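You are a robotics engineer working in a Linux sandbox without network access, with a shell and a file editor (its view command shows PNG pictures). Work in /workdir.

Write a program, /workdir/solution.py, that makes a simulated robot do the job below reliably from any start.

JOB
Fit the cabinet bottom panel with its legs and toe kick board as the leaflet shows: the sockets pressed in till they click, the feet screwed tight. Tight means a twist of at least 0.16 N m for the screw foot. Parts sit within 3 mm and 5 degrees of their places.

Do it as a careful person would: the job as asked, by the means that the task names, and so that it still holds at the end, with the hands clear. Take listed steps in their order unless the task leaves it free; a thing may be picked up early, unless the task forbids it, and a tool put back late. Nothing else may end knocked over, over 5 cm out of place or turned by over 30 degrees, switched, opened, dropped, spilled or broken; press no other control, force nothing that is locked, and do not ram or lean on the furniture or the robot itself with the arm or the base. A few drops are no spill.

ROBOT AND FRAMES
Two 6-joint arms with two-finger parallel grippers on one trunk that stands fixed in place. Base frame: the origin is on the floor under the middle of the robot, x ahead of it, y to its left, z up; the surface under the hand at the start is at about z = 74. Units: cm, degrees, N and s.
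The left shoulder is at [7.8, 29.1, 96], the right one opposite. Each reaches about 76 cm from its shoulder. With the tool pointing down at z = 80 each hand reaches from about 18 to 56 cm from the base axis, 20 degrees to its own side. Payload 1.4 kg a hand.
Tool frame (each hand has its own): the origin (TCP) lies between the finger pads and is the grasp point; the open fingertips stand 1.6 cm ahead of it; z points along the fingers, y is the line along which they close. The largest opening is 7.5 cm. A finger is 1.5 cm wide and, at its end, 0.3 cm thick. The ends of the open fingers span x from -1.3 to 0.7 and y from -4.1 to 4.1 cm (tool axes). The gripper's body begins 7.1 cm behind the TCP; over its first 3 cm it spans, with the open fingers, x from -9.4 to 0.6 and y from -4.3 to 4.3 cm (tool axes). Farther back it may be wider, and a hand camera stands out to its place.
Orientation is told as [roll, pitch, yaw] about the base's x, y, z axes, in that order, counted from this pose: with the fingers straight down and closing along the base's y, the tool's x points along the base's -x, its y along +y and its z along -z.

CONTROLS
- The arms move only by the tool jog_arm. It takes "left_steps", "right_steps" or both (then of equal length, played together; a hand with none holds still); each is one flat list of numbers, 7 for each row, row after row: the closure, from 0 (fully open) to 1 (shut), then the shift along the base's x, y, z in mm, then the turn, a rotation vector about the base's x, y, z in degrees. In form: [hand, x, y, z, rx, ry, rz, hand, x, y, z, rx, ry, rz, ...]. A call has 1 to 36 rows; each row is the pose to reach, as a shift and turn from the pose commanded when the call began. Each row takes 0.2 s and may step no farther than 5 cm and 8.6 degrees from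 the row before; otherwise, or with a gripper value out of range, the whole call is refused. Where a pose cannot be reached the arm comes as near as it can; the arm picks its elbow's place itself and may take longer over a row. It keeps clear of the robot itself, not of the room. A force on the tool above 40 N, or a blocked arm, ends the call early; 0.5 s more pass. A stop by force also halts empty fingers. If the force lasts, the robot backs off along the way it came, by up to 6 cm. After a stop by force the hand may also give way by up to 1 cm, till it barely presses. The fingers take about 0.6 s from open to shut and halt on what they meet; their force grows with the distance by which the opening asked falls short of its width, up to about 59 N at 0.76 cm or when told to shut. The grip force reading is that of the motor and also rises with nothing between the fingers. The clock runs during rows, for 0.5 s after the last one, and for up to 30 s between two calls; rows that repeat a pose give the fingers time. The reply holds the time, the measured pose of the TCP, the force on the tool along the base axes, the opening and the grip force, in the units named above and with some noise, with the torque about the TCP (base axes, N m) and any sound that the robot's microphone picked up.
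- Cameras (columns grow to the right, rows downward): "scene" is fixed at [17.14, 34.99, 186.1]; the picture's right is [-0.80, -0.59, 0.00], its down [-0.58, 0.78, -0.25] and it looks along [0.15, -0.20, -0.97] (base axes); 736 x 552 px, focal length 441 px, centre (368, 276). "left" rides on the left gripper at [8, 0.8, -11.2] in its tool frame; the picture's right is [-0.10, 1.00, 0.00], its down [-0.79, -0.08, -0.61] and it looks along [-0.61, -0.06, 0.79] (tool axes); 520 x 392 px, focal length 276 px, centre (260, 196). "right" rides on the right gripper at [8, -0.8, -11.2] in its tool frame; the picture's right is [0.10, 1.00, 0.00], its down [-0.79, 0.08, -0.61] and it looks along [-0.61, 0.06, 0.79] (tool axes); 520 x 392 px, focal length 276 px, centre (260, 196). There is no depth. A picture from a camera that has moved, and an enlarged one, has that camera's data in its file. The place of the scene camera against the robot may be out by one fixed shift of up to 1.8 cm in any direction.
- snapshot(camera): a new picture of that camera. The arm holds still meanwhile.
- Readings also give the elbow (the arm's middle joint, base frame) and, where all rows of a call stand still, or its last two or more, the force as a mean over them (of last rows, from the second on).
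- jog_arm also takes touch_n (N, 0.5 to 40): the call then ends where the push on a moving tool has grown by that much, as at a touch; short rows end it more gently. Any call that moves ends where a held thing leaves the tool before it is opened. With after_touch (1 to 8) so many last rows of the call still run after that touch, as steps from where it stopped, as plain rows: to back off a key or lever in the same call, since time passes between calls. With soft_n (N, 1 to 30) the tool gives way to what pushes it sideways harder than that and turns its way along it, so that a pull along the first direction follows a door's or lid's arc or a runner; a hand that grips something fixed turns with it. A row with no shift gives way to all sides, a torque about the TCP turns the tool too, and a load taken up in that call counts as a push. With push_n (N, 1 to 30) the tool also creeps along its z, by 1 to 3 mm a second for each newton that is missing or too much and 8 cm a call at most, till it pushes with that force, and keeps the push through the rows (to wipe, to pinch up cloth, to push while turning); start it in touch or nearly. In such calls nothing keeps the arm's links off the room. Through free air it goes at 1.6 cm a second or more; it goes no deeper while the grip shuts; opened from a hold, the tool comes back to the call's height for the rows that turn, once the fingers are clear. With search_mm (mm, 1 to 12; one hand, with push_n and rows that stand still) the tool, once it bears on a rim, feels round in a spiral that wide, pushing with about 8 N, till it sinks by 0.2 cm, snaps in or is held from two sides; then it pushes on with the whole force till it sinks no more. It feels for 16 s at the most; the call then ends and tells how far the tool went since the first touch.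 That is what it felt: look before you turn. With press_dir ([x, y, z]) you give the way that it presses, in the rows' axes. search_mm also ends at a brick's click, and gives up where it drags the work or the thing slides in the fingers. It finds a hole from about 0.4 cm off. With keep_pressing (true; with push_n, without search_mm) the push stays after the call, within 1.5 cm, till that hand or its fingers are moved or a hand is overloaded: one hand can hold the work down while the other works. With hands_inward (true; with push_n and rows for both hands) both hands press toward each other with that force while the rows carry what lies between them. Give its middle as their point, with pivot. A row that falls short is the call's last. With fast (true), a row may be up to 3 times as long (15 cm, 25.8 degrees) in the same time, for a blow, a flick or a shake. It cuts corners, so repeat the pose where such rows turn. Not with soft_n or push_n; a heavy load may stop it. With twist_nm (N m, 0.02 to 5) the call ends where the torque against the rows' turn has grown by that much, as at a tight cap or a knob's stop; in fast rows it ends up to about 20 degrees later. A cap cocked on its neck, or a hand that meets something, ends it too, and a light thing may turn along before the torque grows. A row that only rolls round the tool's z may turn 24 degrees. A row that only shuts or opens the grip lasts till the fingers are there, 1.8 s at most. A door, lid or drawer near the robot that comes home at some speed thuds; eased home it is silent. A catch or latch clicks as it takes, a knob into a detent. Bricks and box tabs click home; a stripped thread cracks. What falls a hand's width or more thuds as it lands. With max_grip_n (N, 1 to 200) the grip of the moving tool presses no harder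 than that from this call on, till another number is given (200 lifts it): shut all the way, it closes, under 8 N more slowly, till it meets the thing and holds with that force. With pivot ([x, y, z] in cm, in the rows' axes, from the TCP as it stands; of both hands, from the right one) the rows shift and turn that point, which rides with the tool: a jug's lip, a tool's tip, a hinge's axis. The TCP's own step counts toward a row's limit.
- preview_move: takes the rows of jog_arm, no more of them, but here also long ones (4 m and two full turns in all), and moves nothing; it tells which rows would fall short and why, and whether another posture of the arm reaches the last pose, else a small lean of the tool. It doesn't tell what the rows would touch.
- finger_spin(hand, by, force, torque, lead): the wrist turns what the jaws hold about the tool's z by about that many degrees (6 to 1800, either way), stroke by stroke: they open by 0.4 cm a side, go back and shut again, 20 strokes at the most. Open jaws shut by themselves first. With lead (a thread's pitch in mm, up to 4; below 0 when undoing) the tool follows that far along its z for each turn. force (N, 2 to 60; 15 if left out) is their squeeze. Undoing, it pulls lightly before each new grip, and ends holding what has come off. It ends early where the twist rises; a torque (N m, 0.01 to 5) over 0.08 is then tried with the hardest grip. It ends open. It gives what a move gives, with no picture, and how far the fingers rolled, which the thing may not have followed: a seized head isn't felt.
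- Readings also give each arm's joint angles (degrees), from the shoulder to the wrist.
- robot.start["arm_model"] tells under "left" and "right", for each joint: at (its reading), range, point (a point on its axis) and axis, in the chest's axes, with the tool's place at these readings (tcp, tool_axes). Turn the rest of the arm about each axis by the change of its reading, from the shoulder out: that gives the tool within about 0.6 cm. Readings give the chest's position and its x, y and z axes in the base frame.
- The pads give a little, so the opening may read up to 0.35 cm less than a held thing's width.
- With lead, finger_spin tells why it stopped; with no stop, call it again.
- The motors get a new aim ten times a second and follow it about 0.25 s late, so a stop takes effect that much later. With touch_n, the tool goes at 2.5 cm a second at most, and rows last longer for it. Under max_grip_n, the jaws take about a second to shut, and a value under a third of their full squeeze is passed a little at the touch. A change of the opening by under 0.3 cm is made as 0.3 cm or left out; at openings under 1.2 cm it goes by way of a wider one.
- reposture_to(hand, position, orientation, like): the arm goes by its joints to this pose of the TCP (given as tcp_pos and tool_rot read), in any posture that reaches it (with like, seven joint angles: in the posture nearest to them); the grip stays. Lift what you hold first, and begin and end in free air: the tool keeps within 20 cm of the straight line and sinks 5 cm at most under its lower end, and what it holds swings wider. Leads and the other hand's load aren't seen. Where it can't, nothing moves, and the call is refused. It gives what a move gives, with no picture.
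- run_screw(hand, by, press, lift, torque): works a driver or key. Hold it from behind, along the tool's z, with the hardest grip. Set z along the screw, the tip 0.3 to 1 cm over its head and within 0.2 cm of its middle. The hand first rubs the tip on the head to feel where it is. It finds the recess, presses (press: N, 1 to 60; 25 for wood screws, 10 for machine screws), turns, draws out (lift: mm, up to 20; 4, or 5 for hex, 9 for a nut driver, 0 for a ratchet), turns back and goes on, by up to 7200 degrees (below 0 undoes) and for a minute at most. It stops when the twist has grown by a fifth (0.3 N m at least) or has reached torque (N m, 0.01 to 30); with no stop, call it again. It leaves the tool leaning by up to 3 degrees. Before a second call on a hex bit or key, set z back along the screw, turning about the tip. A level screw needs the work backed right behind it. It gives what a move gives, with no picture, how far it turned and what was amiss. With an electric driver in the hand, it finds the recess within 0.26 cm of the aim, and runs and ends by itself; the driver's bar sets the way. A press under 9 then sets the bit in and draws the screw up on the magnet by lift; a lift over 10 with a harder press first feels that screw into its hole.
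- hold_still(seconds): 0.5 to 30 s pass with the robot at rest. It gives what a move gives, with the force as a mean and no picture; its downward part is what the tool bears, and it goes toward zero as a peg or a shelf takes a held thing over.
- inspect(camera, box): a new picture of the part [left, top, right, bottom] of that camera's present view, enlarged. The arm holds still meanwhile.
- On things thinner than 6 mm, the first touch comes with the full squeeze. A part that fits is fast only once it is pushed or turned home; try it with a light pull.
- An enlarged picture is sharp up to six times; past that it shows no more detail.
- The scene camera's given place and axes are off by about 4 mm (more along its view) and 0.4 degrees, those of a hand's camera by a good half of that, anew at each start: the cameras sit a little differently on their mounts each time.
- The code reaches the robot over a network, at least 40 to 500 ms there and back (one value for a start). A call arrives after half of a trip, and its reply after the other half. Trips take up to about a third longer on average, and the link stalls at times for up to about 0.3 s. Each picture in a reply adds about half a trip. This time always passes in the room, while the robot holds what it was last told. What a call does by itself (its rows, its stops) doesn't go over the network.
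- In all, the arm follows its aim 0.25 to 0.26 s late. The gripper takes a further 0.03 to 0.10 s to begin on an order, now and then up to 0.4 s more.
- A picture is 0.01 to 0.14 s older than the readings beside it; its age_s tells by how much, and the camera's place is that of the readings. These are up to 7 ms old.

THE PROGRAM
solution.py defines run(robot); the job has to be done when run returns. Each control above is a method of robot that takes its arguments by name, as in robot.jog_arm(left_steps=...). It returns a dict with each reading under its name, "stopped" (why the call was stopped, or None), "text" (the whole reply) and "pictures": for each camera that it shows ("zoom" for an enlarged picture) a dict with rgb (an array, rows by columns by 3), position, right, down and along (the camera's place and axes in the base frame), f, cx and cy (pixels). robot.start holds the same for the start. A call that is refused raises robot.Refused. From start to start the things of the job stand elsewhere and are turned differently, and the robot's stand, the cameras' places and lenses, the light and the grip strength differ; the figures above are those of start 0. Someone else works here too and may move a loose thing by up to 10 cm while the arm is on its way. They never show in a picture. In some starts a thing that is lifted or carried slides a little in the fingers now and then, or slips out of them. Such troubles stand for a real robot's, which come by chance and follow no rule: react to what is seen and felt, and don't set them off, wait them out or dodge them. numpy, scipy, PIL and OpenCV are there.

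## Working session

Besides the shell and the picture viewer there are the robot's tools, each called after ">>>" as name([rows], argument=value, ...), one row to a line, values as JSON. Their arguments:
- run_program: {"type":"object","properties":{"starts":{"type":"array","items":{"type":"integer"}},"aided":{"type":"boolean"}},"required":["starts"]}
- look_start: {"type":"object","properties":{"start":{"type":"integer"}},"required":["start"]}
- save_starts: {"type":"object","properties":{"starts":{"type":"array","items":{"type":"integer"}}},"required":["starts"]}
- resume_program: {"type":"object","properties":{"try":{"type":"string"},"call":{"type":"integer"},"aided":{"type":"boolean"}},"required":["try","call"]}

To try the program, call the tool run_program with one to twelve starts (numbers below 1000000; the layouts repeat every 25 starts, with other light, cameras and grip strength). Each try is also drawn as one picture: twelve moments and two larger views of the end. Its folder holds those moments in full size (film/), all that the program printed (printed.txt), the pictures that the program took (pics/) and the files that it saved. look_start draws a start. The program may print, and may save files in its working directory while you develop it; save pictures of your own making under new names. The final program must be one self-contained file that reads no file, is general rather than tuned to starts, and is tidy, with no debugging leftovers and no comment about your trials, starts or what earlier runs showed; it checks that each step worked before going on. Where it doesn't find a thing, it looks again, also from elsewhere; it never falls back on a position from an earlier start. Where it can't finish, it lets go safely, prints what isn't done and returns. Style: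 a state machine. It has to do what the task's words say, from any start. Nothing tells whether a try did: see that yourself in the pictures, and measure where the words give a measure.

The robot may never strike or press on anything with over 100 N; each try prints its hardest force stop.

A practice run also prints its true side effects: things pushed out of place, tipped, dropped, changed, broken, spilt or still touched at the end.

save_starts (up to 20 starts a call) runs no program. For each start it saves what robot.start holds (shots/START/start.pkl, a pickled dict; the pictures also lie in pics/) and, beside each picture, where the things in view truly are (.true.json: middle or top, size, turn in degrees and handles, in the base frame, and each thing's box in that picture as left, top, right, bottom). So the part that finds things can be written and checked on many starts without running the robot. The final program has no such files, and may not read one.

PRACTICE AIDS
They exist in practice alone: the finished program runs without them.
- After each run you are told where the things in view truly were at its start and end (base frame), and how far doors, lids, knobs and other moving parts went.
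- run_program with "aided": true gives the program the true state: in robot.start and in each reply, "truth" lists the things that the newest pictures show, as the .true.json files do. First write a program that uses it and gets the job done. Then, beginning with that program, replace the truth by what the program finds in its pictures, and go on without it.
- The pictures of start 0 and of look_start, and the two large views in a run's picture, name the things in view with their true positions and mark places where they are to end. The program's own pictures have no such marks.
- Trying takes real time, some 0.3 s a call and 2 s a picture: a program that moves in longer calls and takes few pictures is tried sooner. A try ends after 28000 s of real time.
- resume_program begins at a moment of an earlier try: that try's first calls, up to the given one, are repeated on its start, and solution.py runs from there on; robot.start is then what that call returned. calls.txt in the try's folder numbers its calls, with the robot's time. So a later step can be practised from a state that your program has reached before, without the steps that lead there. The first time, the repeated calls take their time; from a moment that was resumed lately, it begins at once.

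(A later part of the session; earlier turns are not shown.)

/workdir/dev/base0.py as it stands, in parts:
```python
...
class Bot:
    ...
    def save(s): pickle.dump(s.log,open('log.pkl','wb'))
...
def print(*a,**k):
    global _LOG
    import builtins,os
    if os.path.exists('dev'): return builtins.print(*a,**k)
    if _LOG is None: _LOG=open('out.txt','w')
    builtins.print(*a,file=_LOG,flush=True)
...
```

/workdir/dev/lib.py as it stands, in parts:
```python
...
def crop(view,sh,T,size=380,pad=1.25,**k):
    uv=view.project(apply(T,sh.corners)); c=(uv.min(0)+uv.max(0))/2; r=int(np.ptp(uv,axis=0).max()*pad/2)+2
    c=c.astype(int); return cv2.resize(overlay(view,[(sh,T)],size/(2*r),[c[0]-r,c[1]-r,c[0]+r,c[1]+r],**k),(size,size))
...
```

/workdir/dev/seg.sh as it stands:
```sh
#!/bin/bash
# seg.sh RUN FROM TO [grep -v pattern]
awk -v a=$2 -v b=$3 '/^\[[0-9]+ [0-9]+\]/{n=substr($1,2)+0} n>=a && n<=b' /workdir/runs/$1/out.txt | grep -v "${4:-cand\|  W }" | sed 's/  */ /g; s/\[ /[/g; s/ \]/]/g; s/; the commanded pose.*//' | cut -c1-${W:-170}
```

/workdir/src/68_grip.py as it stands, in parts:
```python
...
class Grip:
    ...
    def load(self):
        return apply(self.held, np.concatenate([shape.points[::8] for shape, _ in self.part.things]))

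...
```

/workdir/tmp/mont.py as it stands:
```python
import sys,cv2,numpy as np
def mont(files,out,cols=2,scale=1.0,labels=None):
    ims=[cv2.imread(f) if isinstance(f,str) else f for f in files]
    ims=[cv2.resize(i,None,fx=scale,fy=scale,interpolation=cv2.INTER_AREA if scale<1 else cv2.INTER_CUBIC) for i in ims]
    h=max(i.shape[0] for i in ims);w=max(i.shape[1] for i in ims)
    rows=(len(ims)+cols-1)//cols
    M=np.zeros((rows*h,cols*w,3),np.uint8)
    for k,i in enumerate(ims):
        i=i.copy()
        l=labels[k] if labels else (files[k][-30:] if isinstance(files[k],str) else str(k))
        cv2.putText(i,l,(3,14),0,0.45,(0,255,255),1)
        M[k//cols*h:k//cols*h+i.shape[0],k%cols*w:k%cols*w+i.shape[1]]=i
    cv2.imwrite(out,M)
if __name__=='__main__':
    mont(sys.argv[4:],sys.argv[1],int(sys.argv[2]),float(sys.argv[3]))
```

```bash
cd /workdir; python - <<'E'
from PIL import Image
fs=['04_264s','05_427s','06_596s','07_859s','08_1005s','09_1237s']
ims=[Image.open(f'runs/042_start205/film/{f}.png') for f in fs]; print(ims[0].size)
W,H=ims[0].size
box=(int(.18*W),int(.25*H),int(.68*W),int(.8*H))
c=[i.crop(box).resize((480,int(480*(box[3]-box[1])/(box[2]-box[0]))),Image.LANCZOS) for i in ims]
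o=Image.new('RGB',(480*3,c[0].size[1]*2))
for k,i in enumerate(c): o.paste(i,(480*(k%3),c[0].size[1]*(k//3)))
o.save('tmp/m.png')
E
W=150 dev/seg.sh 042_start205 243 305 'cand\|  W \|panel\|dips\|inhand'| head -70
```

```text
(640, 400)
[243 434] put 0.87 [50.63 29.16 74.8] 
[243 434] == CHOOSE ('clip', 2)
[243 434] move clip [50.63 29.16 74.8] lean 0 False left (4.0, (-0.15, 0.9), 0.8, 0.2) tilt 15 cost 2.3 True [43.96 -0.37 78.4]
[243 434] == APPROACH ('clip', 2)
[245 439] seen [-0.65 -0.29 -0.03 -0.16 0.01 0.79] 0.98 1.00 0.87 
[245 439] == GRASP ('clip', 2)
[247 442] grasp [0.05 -0.03 0.09 0.13 -0.22 0.1] 3.9 [0.03 -0.02 0.04 0.22 -0.12 0.08]
[248 443] lifted [-0.16 0.11 -0.26 0.19 0.37 0.16] F -0.4
[249 443] == CARRY ('clip', 2)
[250 447] arrived [0.09 0.01 -0.24 -0.09 0.2 -0.08] [37.69 44.77 60.93 57.81 92.69 9.67]
[250 447] == LINE_UP ('clip', 2)
[251 447] mouth [-0.03 -0.09 0.] [0.11 -0.08 -0.03 0.11 -1.03 -0.] 0.65 0.75 0.54
[251 447] off [0.49 0. 2.34 -0.56 -0.25 -0.02] 
[253 448] mouth [-0.13 -0.07 0.] [0.13 -0.04 -0.01 0.28 -1.97 0.01] 0.49 0.56 0.48
[253 448] off [0.2 -0.05 0.16 -0.55 -0.31 0.13] 
[253 448] == ENTER ('clip', 2)
[254 454] work -> [0.16 0.04 6.06 0.49 -1.45 0.22] F 2.5 3.9
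[255 458] work -> [-0.04 0.13 6.05 0.4 -0.37 0.17] F 2.2 3.9
[256 460] press 5.75 3 -> [-0.1 0.09 5.99 0.2 -0.53 0.14] F 3.5 3.9
[256 460] ENTRY clip 0 5.99 OUT False
[257 462] press 7.30 0 -> [-0.29 0.17 6.82 0.39 0.46 0.08] F -0.2 3.9
[257 462] == LINE_UP ('clip', 2)
[258 462] mouth [-0.03 -0.07 0.] [0.05 -0. -0.01 0.48 -0.61 -0.] 0.46 0.55 0.39
[258 462] off [-0.39 0.18 0.12 0.31 0.41 0.05] 
[260 463] mouth [-0.07 -0.07 0.] [0.19 -0.03 -0.01 0.3 -1.89 0.] 0.53 0.56 0.48
[260 463] off [-0.06 -0.04 0.2 -0.08 -0.1 0.06] 
[260 463] == ENTER ('clip', 2)
[262 472] work -> [-0.36 0.22 5.13 0.4 0.88 -0.02] F -0.1 3.9
[263 474] press 5.00 3 -> [-0.21 0.16 4.29 -0.02 0.05 -0.03] F -0.2 3.9
[263 474] ENTRY clip 1 4.29 IN False
[263 474] == PRESS_HOME ('clip', 2)
[264 475] press 2.29 2 -> [-0.09 0.05 1.86 -0.23 -0.17 -0.06] F -0.2 3.9
[265 476] press -0.14 2 -> [-0. -0.07 -0.07 -0.38 -0.45 -0.07] F 2.1 3.9
[266 476] clip error 0.3 
[267 478] press -0.02 0 -> [0.14 0.11 0.06 0.21 -0.34 0.14] F 0.0 3.9
[269 481] == VERIFY ('clip', 2)
[270 481] turn -3 -0.3 0.57 0.02
[270 481] verify 0.57 0.61 [42.43 -0.1 79.2] 
[270 481] == CHOOSE ('clip', 3)
[270 481] move clip [33.69 11.4 74.71] lean 0 False left (4.0, (-0.15, 0.9), 0.8, 0.2) tilt 15 cost 16.3 False [51.24 28.67 74.]
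[270 481] == APPROACH ('clip', 3)
[272 488] seen [0.41 0.15 -0.01 0.04 0.14 0.34] 0.65 0.99 0.61 
[272 488] == GRASP ('clip', 3)
[274 491] grasp [0.23 -0. 0.29 -0.34 -0.65 0.08] 3.82 [0.26 -0.06 0.32 -0.38 -0.78 0.05]
[275 493] lifted [-0.09 0.11 -0.09 0.24 -0.03 -0.08] F 0.2
[276 493] == CARRY ('clip', 3)
[276 493] route short 0.4 left [43.53 21.99 132.82 17.64 104.87 -113.62] [-9.7 45.89 84.52 46.64 75.8 102.68] True k1 gap 0.6 ends 0.5 3.0 BRACKETS ba
[278 504] arrived [-0.03 -0.03 -0.01 0.17 -0.14 -0.19] [-9.62 45.75 84.75 46.4 75.93 102.56]
[278 504] == SET_DOWN ('clip', 3)
[281 507] press -0.10 2 -> [-0.27 0.14 -0.07 0.26 0.44 -0.11] F 2.0 3.82
[282 508] press -0.07 0 -> [-0.22 0.14 -0. 0.2 0.12 -0.14] F -0.1 3.82
[285 511] put 0.80 [50.2 29.27 74.8] 
[285 511] == CHOOSE ('clip', 3)
[285 511] move clip [50.2 29.27 74.8] lean 0 False left (4.0, (-0.15, 0.9), 0.8, 0.2) tilt 45 cost 4.9 True [43.79 -21.28 78.4]
[285 511] == APPROACH ('clip', 3)
[288 516] seen [-0.31 0.19 -0.08 -0. -0.27 -0.38] 1.00 1.00 0.88 
[288 516] == GRASP ('clip', 3)
[290 519] grasp [0.05 0. 0.14 -0.05 0.05 0.07] 3.9 [0.12 0.04 0.13 0.01 -0.25 0.05]
[291 520] lifted [-0.12 -0.09 -0.19 -0.13 0.17 -0.06] F -0.1
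[292 520] == CARRY ('clip', 3)
[293 525] arrived [-0.09 0.07 0.17 0.03 0.04 0.01] [57.44 54.06 52.98 27.32 110.43 22.93]
[293 525] == LINE_UP ('clip', 3)
[294 525] mouth [0.09 -0.1 0.] [0.12 -0.11 -0.03 -0.13 -0.25 -0.] 0.88 0.79 0.88
[294 525] off [-0.24 0.17 2.76 0.14 -0.01 -0.4] 
[296 526] mouth [0.11 -0.1 0.] [0.06 -0.08 -0.01 0.17 0.4 -0.] 0.70 0.73 0.68
[296 526] off [-0.16 0.02 -0.02 -0.21 0.07 -0.2] 
[296 526] == ENTER ('clip', 3)
[297 533] work -> [-0.24 0.45 3.79 2.51 2.56 -0.24] F -0.3 3.9
[298 534] press 5.00 3 -> [-0.51 0.41 3.76 0.28 0.87 -0.34] F -0.4 3.9
[298 534] ENTRY clip 0 3.76 IN False
```

View /workdir/tmp/m.png

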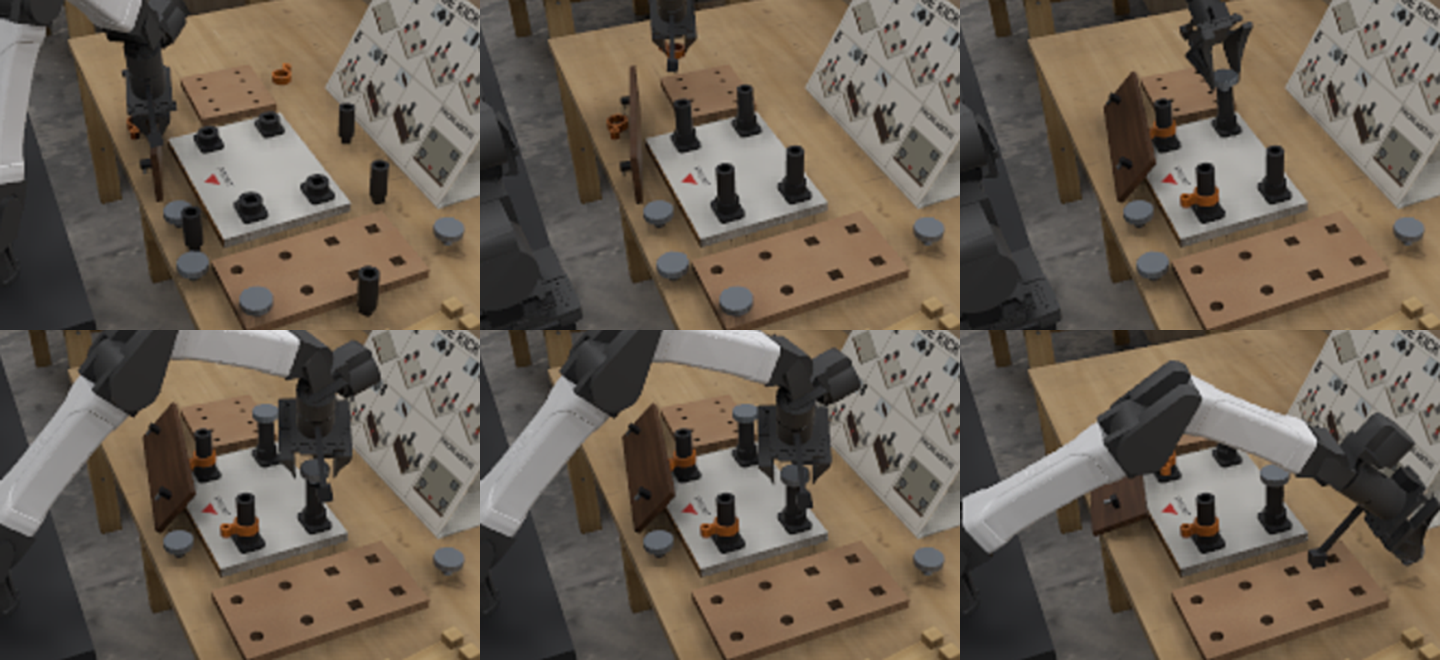

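```bash
cd /workdir; W=190 dev/seg.sh 042_start217 657 760 'cand\|  W [^b]\|panel\|dips\|inhand'| head -70
```

```text
[657 1343] == CHOOSE ('board', 2)
[657 1343] move board [43.24 -31.78 78.91] lean 1 False right (1.2, (-1.0, -1.0), 8.4, 0) tilt 1 cost 5.0 False [25.13 -24.84 74.]
[657 1343] == MEASURE_BOARD ('board', 2)
[658 1346] resync right False [-0.36 -0.38 -0.14 0.32 -0.23 -0.64]
[660 1347] measure [-0.03 -0.11 0.39 -0.14 0.03 -0.54] 0.92 1.00 0.82 [43.21 -31.88 79.3] 
[660 1347] facing [0.3 -0.6]
[660 1347] yaw -9.7
[660 1347] == CHOOSE ('board', 2)
[660 1347] move board [43.25 -31.92 79.3] lean 0 False right (1.2, (-1.0, -1.0), 8.4, 0) tilt 0 cost 5.0 False [25.13 -24.84 74.]
[660 1347] == APPROACH ('board', 2)
[662 1351] seen [0.02 0.09 -0. -0.51 0.09 0.07] 0.92 0.50 0.76 
[662 1351] == GRASP ('board', 2)
[664 1354] grasp [0.05 -0.09 0.11 0.03 -0.34 0.04] 1.18 [0.02 -0.05 -0.01 0.22 0.03 -0.06]
[665 1355] lifted [-0.09 0.02 -0.02 0.17 0.25 -0.06] F -0.0
[665 1355] == CARRY ('board', 2)
[666 1357] reply jog_arm {'stopped': 'stopped in row 7 (right hand): the held thing left the tool
[666 1357] SETBACK the right arm was stopped: stopped in row 7 (right hand): the held thing left the tool
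[666 1357] == RECOVER ('board', 2)
[669 1361] == SURVEY ('board', 2)
[685 1395] facing [-0.77 -0.55]
[685 1395] W board [29.52 -37. 78.81] yaw -48 lean 1 False
[685 1395] missing {}
[685 1395] == CHOOSE ('board', 2)
[685 1395] move board [29.52 -37. 78.81] lean 1 False right (1.2, (-1.0, -1.0), 8.4, 0) tilt 1 cost 5.0 False [25.27 -25.04 74.]
[685 1395] == MEASURE_BOARD ('board', 2)
[687 1402] measure [0.81 -0.31 -0.26 0.04 -0.16 0.34] 0.38 1.00 0.56 [30.32 -37.31 78.56] 
[687 1402] facing [-0. -0.58]
[687 1402] yaw -47.6
[687 1402] == CHOOSE ('board', 2)
[687 1402] move board [30.25 -37.25 78.8] lean 0 False right (1.2, (-1.0, -1.0), 8.4, 0) tilt 0 cost 5.1 False [37.72 -14.98 75.8]
[687 1402] == APPROACH ('board', 2)
[689 1405] seen [-0.24 -0.22 0. 0. -0. -0.52] 0.41 0.56 0.44 
[689 1405] == GRASP ('board', 2)
[691 1408] grasp [0.01 0.13 0.01 -0.09 -0.51 0.18] 0.0 [-0.16 0.15 -0.06 -0.16 0.07 0.18]
[691 1408] SETBACK the fingers missed the board
[691 1408] == RECOVER ('board', 2)
[694 1412] == SURVEY ('board', 2)
[716 1467] facing [-0.04 -0.73]
[716 1467] W board [34.14 -31.44 79.4] yaw 132 lean 2 False
[716 1467] missing {}
[716 1467] == CHOOSE ('board', 2)
[716 1467] move board [34.14 -31.44 79.4] lean 2 False right (1.2, (-1.0, -1.0), 8.4, 0) tilt 14 cost 0.6 True [30.12 10.15 75.8]
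[716 1467] == MEASURE_BOARD ('board', 2)
[719 1478] measure [-0.91 -1.81 -0.13 0. -0. 0.37] 0.25 0.92 0.50 [33.23 -33.25 79.26] 
[719 1478] == SURVEY ('board', 2)
[741 1526] facing [-0. -0.71]
[741 1526] W board [34.1 -31.5 79.34] yaw 132 lean 2 False
[741 1526] missing {}
[741 1526] == CHOOSE ('board', 2)
[741 1526] move board [34.1 -31.5 79.34] lean 2 False right (1.2, (-1.0, -1.0), 8.4, 0) tilt 14 cost 0.6 True [30.1 10.17 75.8]
[741 1526] == MEASURE_BOARD ('board', 2)
[744 1536] measure [-0.98 -1.67 -0.13 0.01 -0.01 1.04] 0.24 0.92 0.50 [33.12 -33.17 79.21] 
[744 1536] facing [-0.33 -0.]
[744 1536] yaw -48.3
[744 1536] == CHOOSE ('board', 2)
[744 1536] move board [34.1 -31.5 79.34] lean 2 False right (1.2, (-1.0, -1.0), 8.4, 0) tilt 14 cost 5.4 False [37.73 -9.75 75.8]
[744 1536] == MEASURE_BOARD ('board', 2)
[746 1537] measure [-0.46 -2.53 0.17 -0.01 0.01 0.85] 0.24 0.92 0.50 [33.64 -34.03 79.51] 
[746 1537] facing [-0. -0.34]
[746 1537] yaw -48.3
[746 1537] == CHOOSE ('board', 2)
[746 1537] move board [34.1 -31.5 79.34] lean 2 False right (1.2, (-1.0, -1.0), 8.4, 0) tilt 14 cost 5.4 False [37.73 -9.75 75.8]
[746 1537] == MEASURE_BOARD ('board', 2)
[748 1539] measure [-0.97 -1.96 0.15 -0. 0.01 0.89] 0.23 0.92 0.50 [33.13 -33.46 79.5] 
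[748 1539] facing [-0. -0.32]
[748 1539] yaw -48.3
[748 1539] == CHOOSE ('board', 2)
[748 1539] move board [34.1 -31.5 79.34] lean 2 False right (1.2, (-1.0, -1.0), 8.4, 0) tilt 14 cost 5.4 False [37.73 -9.75 75.8]
[748 1539] == APPROACH ('board', 2)
[750 1542] seen [0.26 0.23 0.01 0.11 -0.14 0.41] 0.25 0.65 0.41 
```

View /workdir/runs/042_start217/film.png

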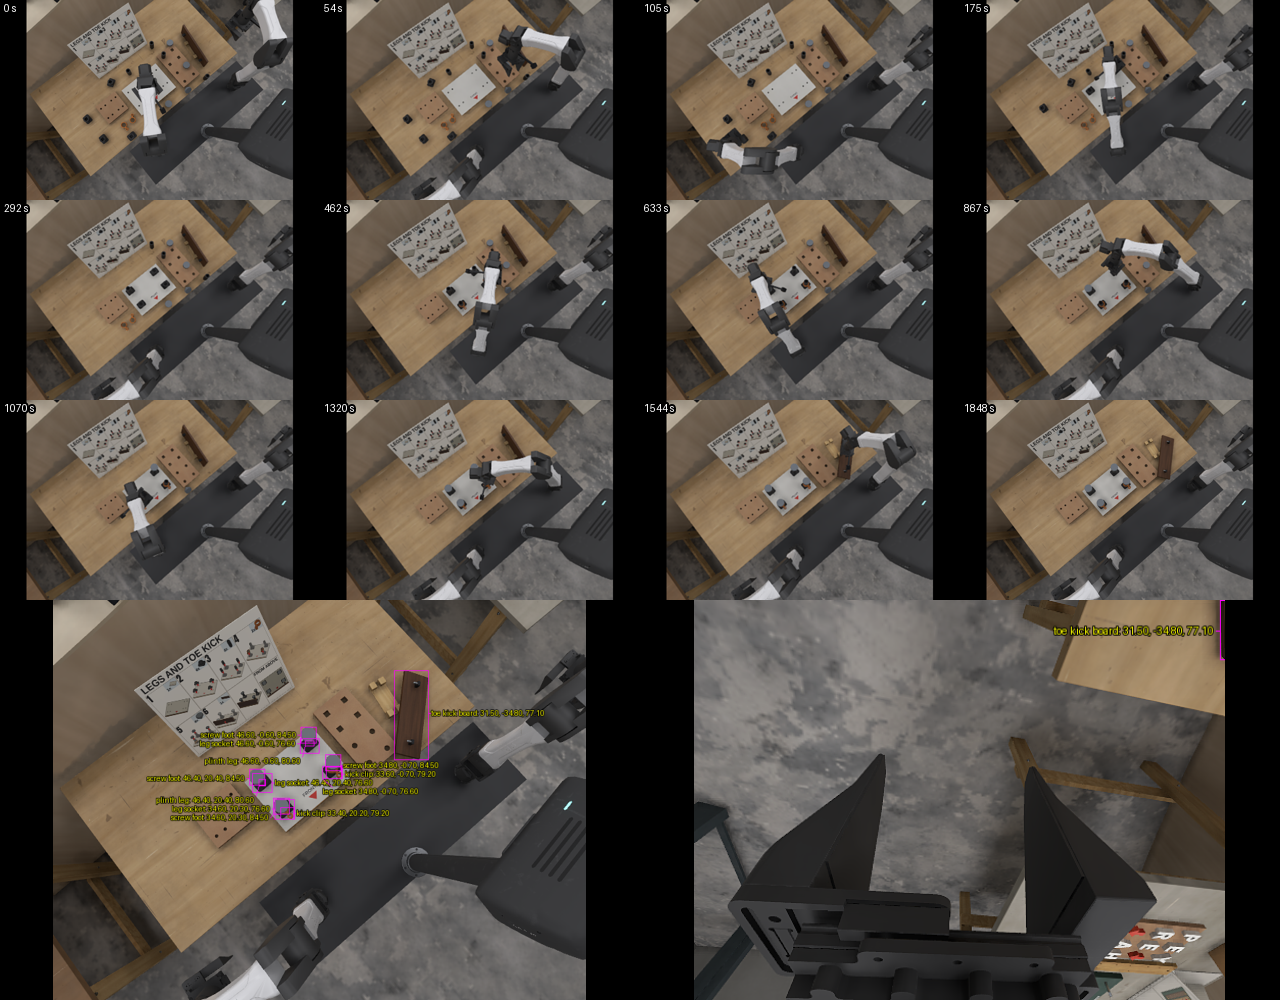

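```bash
cd /workdir; W=200 dev/seg.sh 042_start207 205 330 'cand\|  W [^l]\|W leg holder\|panel\|dips\|inhand'| head -64
```

```text
[205 481] mouth [-0.02 0.01 0.] [-0.02 0. -0.02 -0.11 0.02 0.17] 0.97 0.73 0.91
[205 481] off [0.09 -0.1 0.04 -0.2 -0.28 -0.04] 
[205 481] == ENTER ('leg', 2)
[206 488] work -> [-0.03 0.01 1.01 -0.76 -0.41 -0.25] F -0.2 2.84
[207 490] press 0.71 5 -> [-0.12 -0.13 0.13 -0.41 0.15 -0.22] F 0.2 2.84
[207 490] ENTRY leg 0 0.13 IN False
[207 490] == PRESS_HOME ('leg', 2)
[208 492] press 0.13 0 -> [-0.07 -0.09 0.06 -0.1 0.15 0.] F -0.0 2.84
[210 496] == VERIFY ('leg', 2)
[211 496] verify 0.84 0.46 [35.79 21.35 80.6] 
[211 496] == CHOOSE ('leg', 3)
[211 496] move leg [40.27 -25.02 75.5] lean 90 False right (3.0, (0, 1.95), 4.5, 0) tilt 0 cost 21.0 False [48. -26.02 75.52]
[211 496] == APPROACH ('leg', 3)
[214 534] seen [-0.12 0.54 0.01 -0.02 0.22 2.98] 0.59 1.00 0.80 
[214 534] == GRASP ('leg', 3)
[216 538] grasp [0.04 0.04 -0.02 0.1 -0.33 -0.14] 2.72 [0.01 0.02 -0.08 -0.12 0.06 -0.14]
[217 540] == SET_DOWN ('leg', 3)
[218 542] press 0.08 0 -> [0.03 0.01 0.09 -0.1 -0.08 0.14] F -0.0 2.72
[221 546] put 0.66 [44.2 -26.07 75.5] 
[221 546] == CHOOSE ('leg', 3)
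[221 546] move leg [44.2 -26.07 75.5] lean 90 False right (3.0, (-0.15, 0.9), 6.2, 0) tilt 38 cost 13.7 False [60.08 -4.17 74.]
[221 546] == APPROACH ('leg', 3)
[223 557] seen [0.2 0.29 -0.11 -0. 0.54 -0.7] 0.82 1.00 0.76 
[223 557] == GRASP ('leg', 3)
[224 560] reply jog_arm {'stopped': 'stopped in row 7 (right hand): the force on the tool passed its limit at 40 N (the readings are from after the stop)
[224 560] SETBACK the right arm was stopped: stopped in row 7 (right hand): the force on the tool passed its limit at 40 N (the readings are from after the stop)
[224 560] == RECOVER ('leg', 3)
[227 565] == SURVEY ('leg', 3)
[231 571] W leg [44.38 -25.82 75.41] yaw -89 lean 90 False
[231 571] missing {}
[231 571] == CHOOSE ('leg', 3)
[231 571] move leg [44.38 -25.82 75.41] lean 90 False right (3.0, (-0.15, 0.9), 6.2, 0) tilt 38 cost 11.5 False [60.08 -4.17 74.]
[231 571] == APPROACH ('leg', 3)
[233 580] seen [-0.04 0.04 0.01 -0.01 0.64 -0.74] 0.89 1.00 0.70 
[233 580] == GRASP ('leg', 3)
[234 584] reply jog_arm {'stopped': 'stopped in row 7 (right hand): the force on the tool passed its limit at 40 N (the readings are from after the stop)
[234 584] SETBACK the right arm was stopped: stopped in row 7 (right hand): the force on the tool passed its limit at 40 N (the readings are from after the stop)
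[234 584] == RECOVER ('leg', 3)
[237 588] == SURVEY ('leg', 3)
[241 595] W leg [44.39 -25.81 75.43] yaw -89 lean 90 False
[241 595] missing {}
[241 595] == CHOOSE ('leg', 3)
[241 595] move leg [44.39 -25.81 75.43] lean 90 False right (3.0, (-0.15, 0.9), 6.2, 0) tilt 38 cost 11.5 False [60.08 -4.17 74.]
[241 595] == APPROACH ('leg', 3)
[243 605] seen [0.01 -0.05 0.01 -0. 0.58 -1.01] 0.81 1.00 0.66 
[243 605] == GRASP ('leg', 3)
[244 608] reply jog_arm {'stopped': 'stopped in row 7 (right hand): the force on the tool passed its limit at 40 N (the readings are from after the stop)
[244 608] SETBACK the right arm was stopped: stopped in row 7 (right hand): the force on the tool passed its limit at 40 N (the readings are from after the stop)
[244 608] == RECOVER ('leg', 3)
[247 613] == SURVEY ('leg', 3)
[279 696] W leg [20.2 12.72 77.83] yaw 1 lean 0 False
[279 696] missing {}
[279 696] == CHOOSE ('leg', 3)
[279 696] move leg [20.2 12.72 77.83] lean 0 False left (3.0, (-0.5, 0.1), 6.0, 0) tilt 15 cost 1.9 True [35.66 0.48 76.8]
[279 696] == READ_TENON ('leg', 3)
[282 704] tenon [-1.05 2.44 0.03 1.85 -0.18 44.62] 45.87758494320278 0.01 0.96 0.09 
[282 704] == SURVEY ('leg', 3)
[301 750] W leg [44.35 -25.74 75.33] yaw -90 lean 90 False
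[301 750] missing {}
[301 750] == CHOOSE ('leg', 3)
[301 750] move leg [44.35 -25.74 75.33] lean 90 False right (3.0, (-0.15, 0.9), 6.2, 0) tilt 38 cost 11.5 False [59.77 -4.42 74.]
[301 750] == APPROACH ('leg', 3)
[303 761] seen [0.07 -0.14 0.1 0. 0.54 -0.] 0.90 1.00 0.72 
[303 761] == GRASP ('leg', 3)
```

View /workdir/runs/042_start207/film.png

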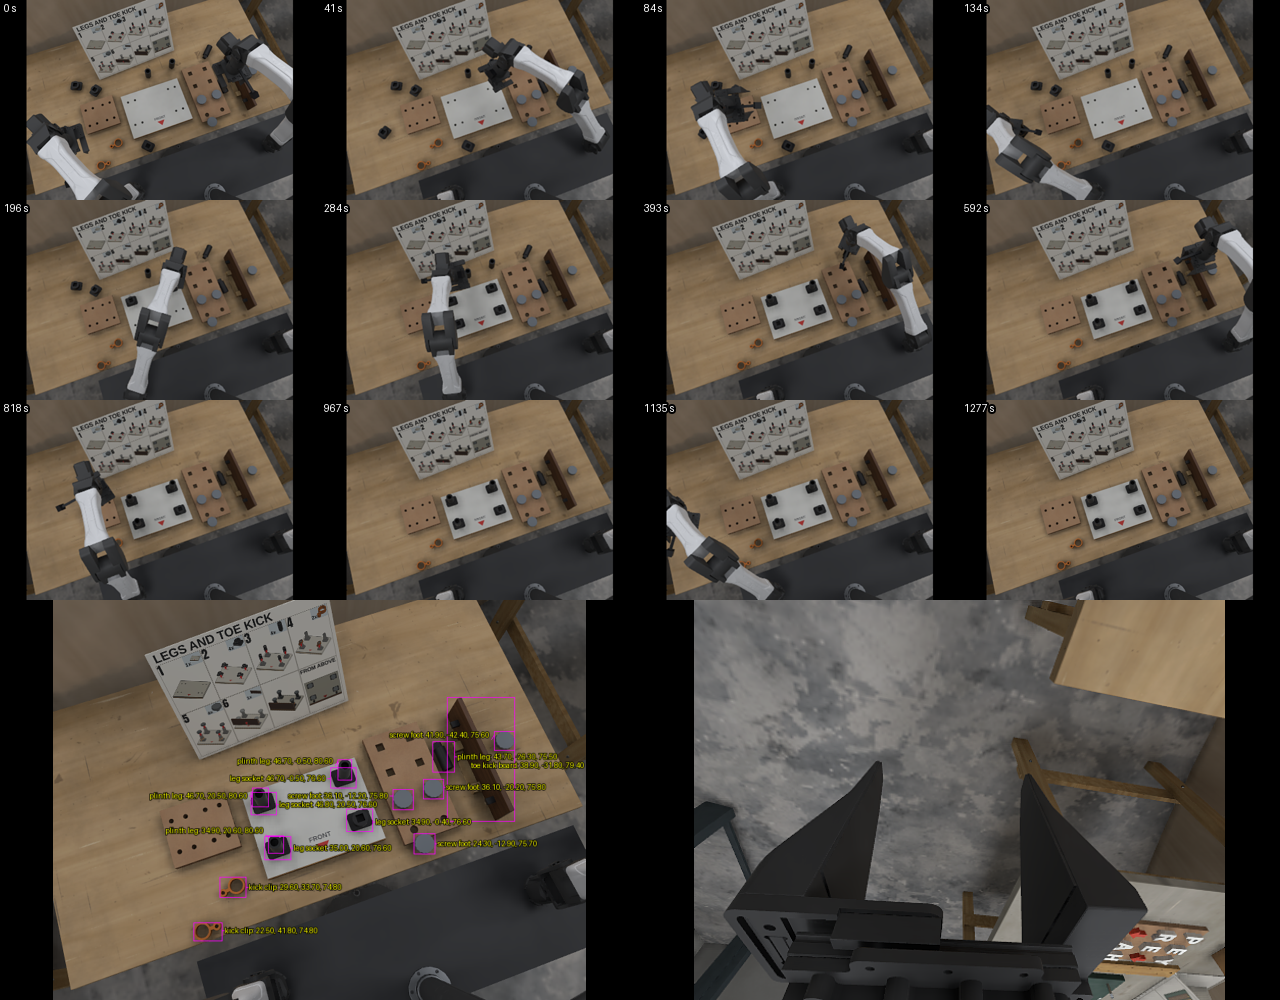

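```bash
cd /workdir; cat src/50_plan.py
```

```text
# ---------------------------------------------------------------- planning

Move = namedtuple('Move', 'arm hold grip target final cost')
Obstacles = namedtuple('Obstacles', 'supports others')
BACK_OFF = 6.0
LIFT = 2.8
REGRIP_COST = 4.0
MOST_LEAD = 11.5                                        # the robot takes an arm that lags more for blocked


def hand_points(width):
    """Centres and radii of balls that cover the hand, in the tool frame."""
    balls = []
    for z, back, thick in [(1.5, -0.6, 0.3), (0.6, -1.3, 0.45), (-0.5, -2.1, 0.65), (-1.5, -2.9, 0.9),
                           (-2.6, -4.0, 1.3), (-3.6, -5.4, 1.8), (-4.6, -7.4, 2.2), (-5.6, -9.4, 2.5)]:
        for x, side, out in itertools.product(np.linspace(0.6, back, int((0.6 - back) / 1.4) + 2), (1, -1), (0, thick)):
            balls.append([x, side * (width / 2 + out), z, 0.4 * (z < -3)])
    balls += [[x, y, -7.6, 1.5] for x in np.linspace(-8.4, -0.4, 5) for y in np.linspace(-3.4, 3.4, 4)]
    balls += [[-4.4, 0, z, 3.6] for z in (-11, -14, -17)] + [[-8.5, 0, -9.8, 2], [8.4, 0, -12.1, 2.6]]
    balls += [[x, 0, -12.1, 1.2] for x in (0, 1.7, 3.4, 5.1)]
    balls = np.array(balls)
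    return balls[:, :3], balls[:, 3]


def arm_points(side, joints):
    """Centres and radii of balls that cover the wrist and forearm."""
    swing, lift = np.radians(-side * joints[..., :1]), np.radians(joints[..., 1:2])
    fore = lift + np.radians(joints[..., 2:3])
    pitch = fore + np.radians(joints[..., 3:4])
    ahead = np.concatenate([np.cos(swing), np.sin(swing), 0 * swing], -1)

    def way(angle):
        return np.sin(angle) * ahead + np.cos(angle) * UP

    elbow = shoulder(side) + 2 * ahead + 26.4 * way(lift)
    bend = elbow + 24.5 * way(fore) + 6 * way(fore - np.pi / 2)
    motor = bend + 7.4 * way(pitch) + 6 * way(pitch - np.pi / 2)
    return np.stack([motor, bend, 0.75 * bend + 0.25 * elbow, (bend + elbow) / 2], -2), np.full(4, 4.8)


def clearance(points, radii, things, table=False):
    """The least gap, up to 3 cm, between each set of balls and the things."""
    flat, sizes = points.reshape(-1, 3), np.broadcast_to(radii, points.shape[:-1]).ravel()
    gaps = np.minimum(flat[:, 2] - TABLE_Z - sizes, 3.0) if table else np.full(len(flat), 3.0)
    low, high = (flat - sizes[:, None]).min(0) - 3, (flat + sizes[:, None]).max(0) + 3
    for shape, frame in things:
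        corners = apply(frame, shape.corners)
        if (corners.min(0) < high).all() and (corners.max(0) > low).all():
            local = apply(inv(frame), flat)
            near = np.flatnonzero((abs(local - shape.middle) - shape.size / 2).max(1) - sizes < 3)
            for solid in shape.solids:
                gap = (local[near] @ solid.normals.T - solid.offsets).max(1) - sizes[near]
                gaps[near] = np.minimum(gaps[near], gap)
    return gaps.reshape(points.shape[:-1]).min(-1)


def robot_points(side, tools, width):
    """The balls of hand and arm for each tool pose."""
    hand, hand_radii = hand_points(width)
    arm, arm_radii = arm_points(side, joints_for(side, tools))
    return np.concatenate([apply(tools, hand), arm], -2), np.r_[hand_radii, arm_radii]


def backed_off(tools, share=1.0):
    return pose(share * UP) @ tools @ pose([0, 0, -share * BACK_OFF])


def grip_at(hold, headings, tilts):
    """Tool poses in the part's frame."""
    axes = tool_axes(headings, tilts)
    pad = np.array([hold.pad[0], 0, hold.pad[1]])
    drop = -(axes[:, 2] @ (np.array([[0.6, 0, 1.6], [-0.6, 0, 1.5]]) - pad).T).min(1)
    return pose(np.maximum(hold.height, hold.floor + drop)[:, None] * UP + [hold.along, 0, 0] - axes @ pad, axes)


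def grips_of(part, arms, thorough):
    """The ways to take a part: the holds, and the tool poses in its frame.  thorough: also those for tight spots."""
    kind = part.kind
    level = np.degrees(np.arctan2(part.frame[2, 1], part.frame[2, 0])) if 10 < lean_of(part.frame) < 170 else 0
    choices = [(hold, 1) for hold in kind.holds]
    if thorough:
        choices += [(hold._replace(cost=hold.cost + 2.2 - play, play=play), 0.5)
                    for hold in kind.holds + kind.spare_holds for play in (1.5, 0.8)]
    holds, grips = [], []
    for hold, step in choices:
        headings = hold.headings or level + np.arange(0, 360, 15 * step)
        tools = grip_at(hold, *(grid.ravel() for grid in np.meshgrid(headings, np.arange(-180, 180, 7.5 * step))))
        useful = np.isfinite([posture_costs(arm, part.frame @ tools, LIFT) for arm in arms]).any(0)
        tools = tools[useful | ((step == 1) & (tools[:, 2, 2] < 0.8))]
        points, radii = hand_points(hold.width + 0.3)
        if len(tools):
            tools = tools[clearance(apply(tools, points), radii, [(kind.shape, np.eye(4))]) > 0.05]
        holds, grips = holds + [hold] * len(tools), [*grips, *tools]
    return holds, np.array(grips)


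def posture_costs(arm, tools, rise):
    """How awkward it is to work at each tool pose; infinite where the arm can't."""
    costs = np.full(len(tools), np.inf)
    lowest = apply(tools, [[0, 2, 1.5], [0, -2, 1.5], [-9.4, 0, -4.7], [10, 0, -11]])[..., 2].min(-1)
    able = (tools[:, 2, 2] < -0.25) & (abs(tools[:, 2, 1]) < 0.65) & (lowest > TABLE_Z)
    able[able] = joint_margin(arm.joints_near(tools[able])) > 4
    tools = tools[able]
    joints = np.array([arm.joints_near(at) for at in (tools, shifted(tools, rise * UP), backed_off(tools))])
    margin, stretch = joint_margin(joints).min(0), ramp(joints[..., 2].min(0), 65, 30)
    tilt = np.degrees(np.arccos(-tools[:, 2, 2].clip(-1, 1)))
    outward = np.degrees(np.arcsin(-tools[:, 2, 0].clip(-1, 1)))
    costs[able] = np.where(margin > 4, (tilt / 50) ** 2 + 3 * ramp(tilt, 52, 75) + 3 * ramp(margin, 22, 4) ** 2
                           + stretch ** 2 + 4 * tools[:, 2, 1] ** 2 + 0.5 * ramp(outward, 15, -15), np.inf)
    return costs


def crowding_costs(arm, tools, holds, rise, obstacles):
    """What it costs to come so near to other things at each tool pose; infinite where the hand would hit them."""
    costs = np.zeros(len(tools))
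    for hold in set(holds):
        mine = np.array([other == hold for other in holds])
        opened = np.stack([backed_off(tools[mine], share) for share in (0, 0.15, 0.4, 0.7, 1)], 1)
        shut = np.stack([shifted(tools[mine], share * rise * UP) for share in (0.5, 1)], 1)
        (wide, radii), (narrow, _) = robot_points(arm.side, opened, hold.width + hold.play), robot_points(arm.side, shut, hold.width)
        points = np.concatenate([wide, narrow], 1)
        under = clearance(points, radii, obstacles.supports, table=True).min(1)
        beside = clearance(points, radii, obstacles.others).min(1)
        costs[mine] = np.where((under > 0.05) & (beside > 0.15), 3 * ramp(beside, 1.6, 0.15) ** 2 + 2 * ramp(under, 0.35, 0.05), np.inf)
    return costs


def overrun(arm, tool, force):
    """By how much (cm) the aim runs too far ahead of the tool under this force, or too near to the robot's stand."""
    joints = arm.joints_near(tool)
    here, ahead = (linkage(arm.side, joints + lead)[0] for lead in (0, arm.lead(joints, force, tool[:3, 3])))
    return max(norm((ahead - here)[:3, 3]) - MOST_LEAD, 1.5 - 2 * clearance(*robot_points(arm.side, ahead, 4), [(STAND, np.eye(4))]))


def firm_way(arm, tool, force):
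    """The way to press down with this force: slanted just so far as it takes to keep the aim in bounds."""
    for slant in (0, 0.07, 0.14, 0.21, 0.28):
        ways = np.c_[circle(slant, sides=12), np.full(12, -1)]
        overruns = [overrun(arm, tool, force * way) for way in ways]
        if min(overruns) < 0:
            break
    debug('  firm', force, slant, ways[np.argmin(overruns)], '%.1f' % min(overruns))
    return ways[np.argmin(overruns)]


def cheapest_carries(costs, seats, regrip, direct):
    """The best run of up to four carries (grip, from, to) from place 0 to one of the places 1 to seats, and its cost."""
    reached, runs, best = np.r_[0, np.full(costs.shape[1] - 1, np.inf)], {0: []}, (None, np.inf)
    for count in range(4 if len(costs) else 0):
        taking = reached + costs
        putting = taking.min(1)[:, None] + costs
        grips, reached = putting.argmin(0), putting.min(0)
        sources = taking.argmin(1)[grips]
        runs = {place: runs[sources[place]] + [(grips[place], sources[place], place)] for place in np.flatnonzero(np.isfinite(reached))}
        seat = 1 + reached[1:seats + 1].argmin()
        if reached[seat] < best[1] and (direct or count):
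            best = runs[seat], reached[seat]
        reached[:seats + 1] = np.inf
        reached += regrip
    return best


def choose_move(arms, part, seats, stops, obstacles, direct=True, slides=None, held=None):
    """The next carry of a part: to one of its seats, or to a stop from which another grip gets it further.

    direct: whether it may go to a seat at once.  slides: for a thorough search, the poses to which it can be
    dragged.  held: the Move whose grip already holds it.
    """
    holds, grips = grips_of(part, arms, slides is not None)
    if held:
        holds, grips = holds + [held.hold], np.r_[grips, [held.grip]]
    stops = [*stops, *(slides or [])]
    places = np.array([part.frame, *seats, *stops])
    rises, weights = np.array([(LIFT, 1)] + [(part.kind.rise, 1.5)] * len(seats) + [(LIFT, 0.6)] * len(stops)).T
    extra = np.array([hold.cost / 2 for hold in holds])
    costs = np.array([[weight * posture_costs(arm, place @ grips, rise) + extra for arm in arms]
                      for place, rise, weight in zip(places, rises, weights)])
    for side in (-1, 1) if part.kind.sweep else ():
        costs[1] += [2 * posture_costs(arm, places[1] @ pose([side * part.kind.sweep, 0, 0]) @ grips, rises[1]) for arm in arms]
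    costs[1:len(places) - len(slides or []), :, [hold.pad == PAST_TIPS for hold in holds]] = np.inf
    for tool in part.shunned:
        costs[0] += 3 * (norm((part.frame @ grips)[:, :3, :3] - tool[:3, :3]).sum(1) < 0.9)
    if held:
        costs[0] = np.inf
        costs[0, arms.index(held.arm), -1] = 0
    costs = costs.reshape(len(places), -1).T
    checked = np.isinf(costs)
    checked[:, 0] |= bool(held)
    for attempt in range(120):
        rows = np.flatnonzero(np.isfinite(costs).sum(1) > 1)
        carries, total = cheapest_carries(costs[rows], len(seats), REGRIP_COST * (1 + part.set_downs / 2), direct)
        if not carries:
            break
        if all(checked[rows[row], ends].all() for row, *ends in carries):
            row, _, place = carries[0]
            owner, grip = divmod(rows[row], len(grips))
            return Move(arms[owner], holds[grip], grips[grip], places[place], place <= len(seats), total)
        for _, *ends in carries:
            rows = np.argsort(np.where(checked[:, ends].all(1), np.inf, costs[:, ends].sum(1)))[:24 + 6 * attempt]
            for place, (owner, arm) in itertools.product(ends, enumerate(arms)):
                mine = rows[~checked[rows, place] & (rows // len(grips) == owner)]
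                grip = mine % len(grips)
                costs[mine, place] += crowding_costs(arm, places[place] @ grips[grip], [holds[k] for k in grip], rises[place], obstacles)
                if part.kind.snap and 0 < place <= len(seats):
                    costs[mine, place] += [max(0.4 + 0.7 * overrun(arm, tool, -part.kind.snap * UP), 0) for tool in places[place] @ grips[grip]]
                checked[mine, place] = True
                rows = rows[np.isfinite(costs[rows, place])]
    return None


def choose_stroke(arms, seat, obstacles):
    """The arm, and the tool poses round a foot (clockwise, 7.5 degrees apart) that turn it farthest in one stroke."""
    headings, best = np.arange(360, -360, -7.5), (-np.inf, None, None)
    for arm, tilt in itertools.product(arms, (0, 8, 16, 24, 32, 45)):
        grips = grip_at(FEET.holds[0], headings, np.full(len(headings), tilt))
        costs = posture_costs(arm, seat @ grips, 1.5)
        able = np.flatnonzero(costs < 3.2)
        costs[able] += crowding_costs(arm, seat @ grips[able], FEET.holds[:1] * len(able), 1.5, obstacles) / 3
        for run in np.split(np.arange(len(costs)), np.flatnonzero(~(costs < 4))):
            merit = len(run) * (1 - abs(tilt - 16) / 100)
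            if len(run) > 5 and merit > best[0]:
                best = merit, arm, grips[run[1:]]
    return best[1:]


def route(arm, tool, obstacles, load=None):
    """Joint readings that take the tool to a pose over whatever is in the way; load: points that ride with it."""
    start, end = arm.joints, arm.joints_at(tool)
    share = np.linspace(0, 1, 31)[:, None]
    bump = np.sin(np.pi / 2 * ramp(np.minimum(share, 1 - share), 0, 0.3))
    width, best = max(arm.width, FULL_OPENING * (1 - arm.closure)), None
    for ahead, rise in itertools.product((0, 4, 8, -4), (0, 3, 6, 10, 14, 19)):
        wait = 0.25 * ramp(rise + abs(ahead), 0, 9)
        plain = np.array([linkage(arm.side, joints)[0] for joints in start + ramp(share, wait, 1 - wait) * (end - start)])
        heights = plain[:, 2, 3:]
        detour = bump * (ahead * np.eye(3)[0] + np.maximum(heights[[0, -1]].max() + rise - 3 - heights, rise / 3) * UP * (rise > 0))
        path = unstretched(joints_for(arm.side, shifted(plain, detour)), JOINT_LOW[2] + 13 * bump)
        path = np.clip(path, JOINT_LOW + 3 * bump - 2, JOINT_HIGH - 3 * bump + 2)
        tools = np.array([true_tool(arm.side, joints, arm.errors) for joints in path])
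        points, radii = robot_points(arm.side, tools, width)
        if load is not None:
            points, radii = np.concatenate([points, apply(tools, load)], 1), np.r_[radii, np.zeros(len(load))]
        gaps = clearance(points, radii, obstacles.supports + obstacles.others, table=True)
        wanted = np.min([gaps[k] - 0.1 + 0.25 * norm(points - points[k]).max(1) for k in (0, -1)] + [np.full(len(path), 2.5)], 0)
        short = np.maximum(wanted - gaps, 0).max() + (abs(np.diff(path, axis=0)).max() > 40)
        if best is None or short < best[0] - 0.1:
            best = short, path
        if short < 0.2:
            break
    if best[0] > 0.3: debug('   route short %.1f' % best[0], arm.name, start, end, load is not None, why_short(arm, best[1], width, load, obstacles))
    return list(best[1][1:-1]) + [end]


def travel(arm, tool, obstacles, load=None):
    """Takes the tool to a pose in free air: briskly when empty, gently with a load."""
    arm.follow(route(arm, tool, obstacles, load), *((7.0, 14.0) if load is None else (4.0, 7.5)))
    if arm.lagging or not arm.aim_known:
        debug('resync', arm.name, arm.aim_known, arm.aim - arm.joints)
        arm.reposture(arm.aim)
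        if arm.lagging:
            raise Setback(f'the {arm.name} arm is held back')
```

```bash
cd /workdir; python - <<'E'
import json,glob
seen=0
for f in sorted(glob.glob('shots/*/pics/*scene*.true.json'))[:60]:
    T=json.load(open(f))
    T=T if isinstance(T,list) else T.get('things',T)
    b=[t for t in T if 'board' in t['name']]
    if len(b)>1 and seen<3: print(f,[{k:v for k,v in t.items() if k!='box'} for t in b]); seen+=1
    print(f.split('/')[1],[(t['name'][:5],t['centre'][2]) for t in b],end=' ')
E
ls runs/042_start207/k02[23]*; cat src/20_shapes.py
```

```text
0 [('toe k', 79.4)] 1 [('toe k', 79.4)] shots/10/pics/000_scene.true.json [{'name': 'toe kick board', 'centre': [51.7, -30.1, 79.4], 'size': [30.0, 3.3, 9.6], 'yaw': 0.0, 'tilt': 0, 'foot_top_z': [74.6, 84.2]}, {'name': 'board holder', 'centre': [51.7, -31.1, 75.2], 'size': [14.0, 6.0, 2.4], 'yaw': 180.0, 'tilt': 0, 'foot_top_z': [74.0, 76.4]}]
10 [('toe k', 79.4), ('board', 75.2)] 11 [('toe k', 79.4)] 12 [('toe k', 79.4)] 13 [('toe k', 79.4)] 14 [('toe k', 79.4)] 15 [('toe k', 79.4)] 16 [('toe k', 79.4)] 17 [('toe k', 79.4)] 18 [('toe k', 79.4)] shots/19/pics/000_scene.true.json [{'name': 'toe kick board', 'centre': [38.0, -23.8, 78.8], 'size': [30.0, 3.3, 9.6], 'yaw': -179.0, 'tilt': 0, 'foot_top_z': [74.0, 83.6]}, {'name': 'board holder', 'centre': [40.0, -11.5, 75.2], 'size': [14.0, 6.0, 2.4], 'yaw': -180.0, 'tilt': 0, 'foot_top_z': [74.0, 76.4]}]
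19 [('toe k', 78.8), ('board', 75.2)] 2 [('toe k', 79.4)] 3 [('toe k', 78.8)] 4 [('toe k', 79.4)] 5 [('toe k', 79.4)] 6 [('toe k', 78.8)] 7 [('toe k', 79.4)] 8 [('toe k', 79.4)] 9 [('toe k', 79.4)] runs/042_start207/k0221_put.jpg
runs/042_start207/k0223_pick.jpg
runs/042_start207/k0229_panel.jpg
runs/042_start207/k0231_panel.jpg
runs/042_start207/k0231_world.jpg
runs/042_start207/k0233_pick.jpg
runs/042_start207/k0239_panel.jpg


# ---------------------------------------------------------------- shapes

def circle(radius, x=0.0, y=0.0, sides=32):
    angle = (np.arange(sides) + 0.5) * 2 * np.pi / sides
    return np.c_[np.cos(angle), np.sin(angle)] * radius / np.cos(np.pi / sides) ** 0.5 + [x, y]


def rectangle(length, width, x=0.0, y=0.0, corner=0.0):
    signs = np.array([[1, 1], [-1, 1], [-1, -1], [1, -1]])
    middles = signs * [length / 2 - corner, width / 2 - corner] + [x, y]
    return np.repeat(middles, 5, 0) + circle(corner, sides=20) if corner else middles


class Solid:
    """A convex outline drawn out from z = low to high, maybe tapered or with holes."""

    def __init__(self, outline, low, high, top=None, holes=()):
        top = outline if top is None else top
        self.low = np.c_[outline, np.full(len(outline), low)]
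        self.high = np.c_[top, np.full(len(top), high)]
        self.corners = np.r_[self.low, self.high]
        self.sides = unit(np.cross(np.roll(self.low, -1, 0) - self.low, self.high - self.low))
        self.normals = np.r_[self.sides, [UP, -UP]]
        self.offsets = np.r_[(self.sides * self.low).sum(1), high, -low]
        self.holes = holes

    def edges(self):
        """Start, end and the normals of the two faces of every edge."""
        ups = np.tile(UP, (len(self.low), 1))
        yield self.low, np.roll(self.low, -1, 0), -ups, self.sides
        yield self.high, np.roll(self.high, -1, 0), ups, self.sides
        yield self.low, self.high, np.roll(self.sides, 1, 0), self.sides
        for hole in self.holes:
            ups = np.tile(UP, (len(hole.low), 1))
            for rim, face, own in ((hole.high, ups, self.high), (hole.low, -ups, self.low)):
                if abs(rim[0, 2] - own[0, 2]) < 1e-3:
                    yield rim, np.roll(rim, -1, 0), face, -hole.sides

    def span(self, eye, rays):
        """Where rays from the eye enter and leave the solid."""
        slope = rays @ self.normals.T
        at = (self.offsets - self.normals @ eye) / np.where(abs(slope) < 1e-9, 1e-9, slope)
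        return np.where(slope < 0, at, 0).max(1), np.where(slope >= 0, at, 1e6).min(1)

    def thickness(self, eye, rays, reach):
        """How much material the rays pass within their reach."""
        enter, leave = self.span(eye, rays)
        leave = np.minimum(leave, reach)
        total = np.maximum(leave - enter, 0)
        for hole in self.holes:
            start, end = hole.span(eye, rays)
            total -= np.maximum(np.minimum(end, leave) - np.maximum(start, enter), 0)
        return total


class Shape:
    """Solids of one colour, with sample points along their edges."""

    def __init__(self, colour, solids, spacing=0.25):
        self.colour, self.solids = colour, solids
        self.corners = np.concatenate([solid.corners for solid in solids])
        self.middle = (self.corners.min(0) + self.corners.max(0)) / 2
        self.size = np.ptp(self.corners, axis=0)
        start, end, first, second = map(np.concatenate, zip(*(e for solid in solids for e in solid.edges())))
        count = np.maximum(np.round(norm(end - start) / spacing), 1).astype(int)
        edge = np.repeat(np.arange(len(count)), count)
        share = np.concatenate([(np.arange(n) + 0.5) / n for n in count])
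        self.points = start[edge] + share[:, None] * (end - start)[edge]
        self.tangents = unit(end - start)[edge]
        self.first, self.second = first[edge], second[edge]
        self.creased = (self.first * self.second).sum(1) < 0.6

    def blocks(self, eye, points, reach):
        rays = unit(points - eye)
        return sum(solid.thickness(eye, rays, reach) for solid in self.solids) > 0.008

    def seen_from(self, eye):
        """Visible edge points, their outward directions, and which of them lie on the outline."""
        rays = unit(self.points - eye)
        first, second = (self.first * rays).sum(1) < 0, (self.second * rays).sum(1) < 0
        keep = np.flatnonzero((first != second) | (first & second & self.creased))
        keep = keep[~self.blocks(eye, self.points[keep], norm(self.points[keep] - eye) - 0.03)]
        points = self.points[keep]
        outward = unit(np.cross(self.tangents[keep], rays[keep]))
        outward *= np.sign((outward * (self.first + self.second)[keep]).sum(1))[:, None]
        return points, outward, ~self.blocks(eye, points + 0.1 * outward, 1e6)

    def resting(self, axes, place):
        """The pose with these axes, its middle over place and its lowest point at place's height."""
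        frame = pose(axes=axes)
        corners = apply(frame, self.corners)
        return shifted(frame, np.asarray(place) - np.r_[apply(frame, self.middle)[:2], corners[:, 2].min()])
```

```bash
cd /workdir; python tmp/mont.py tmp/m.png 2 0.7 runs/042_start207/k0223_pick.jpg runs/042_start207/k0231_world.jpg runs/042_start217/k0687_measure.jpg runs/042_start217/k0719_measure.jpg; W=200 dev/seg.sh 042_start207 223 225
```

```text
[223 557] seen [0.2 0.29 -0.11 -0. 0.54 -0.7] 0.82 1.00 0.76 
[223 557] == GRASP ('leg', 3)
[224 560] reply jog_arm {'stopped': 'stopped in row 7 (right hand): the force on the tool passed its limit at 40 N (the readings are from after the stop)
[224 560] SETBACK the right arm was stopped: stopped in row 7 (right hand): the force on the tool passed its limit at 40 N (the readings are from after the stop)
[224 560] == RECOVER ('leg', 3)
```

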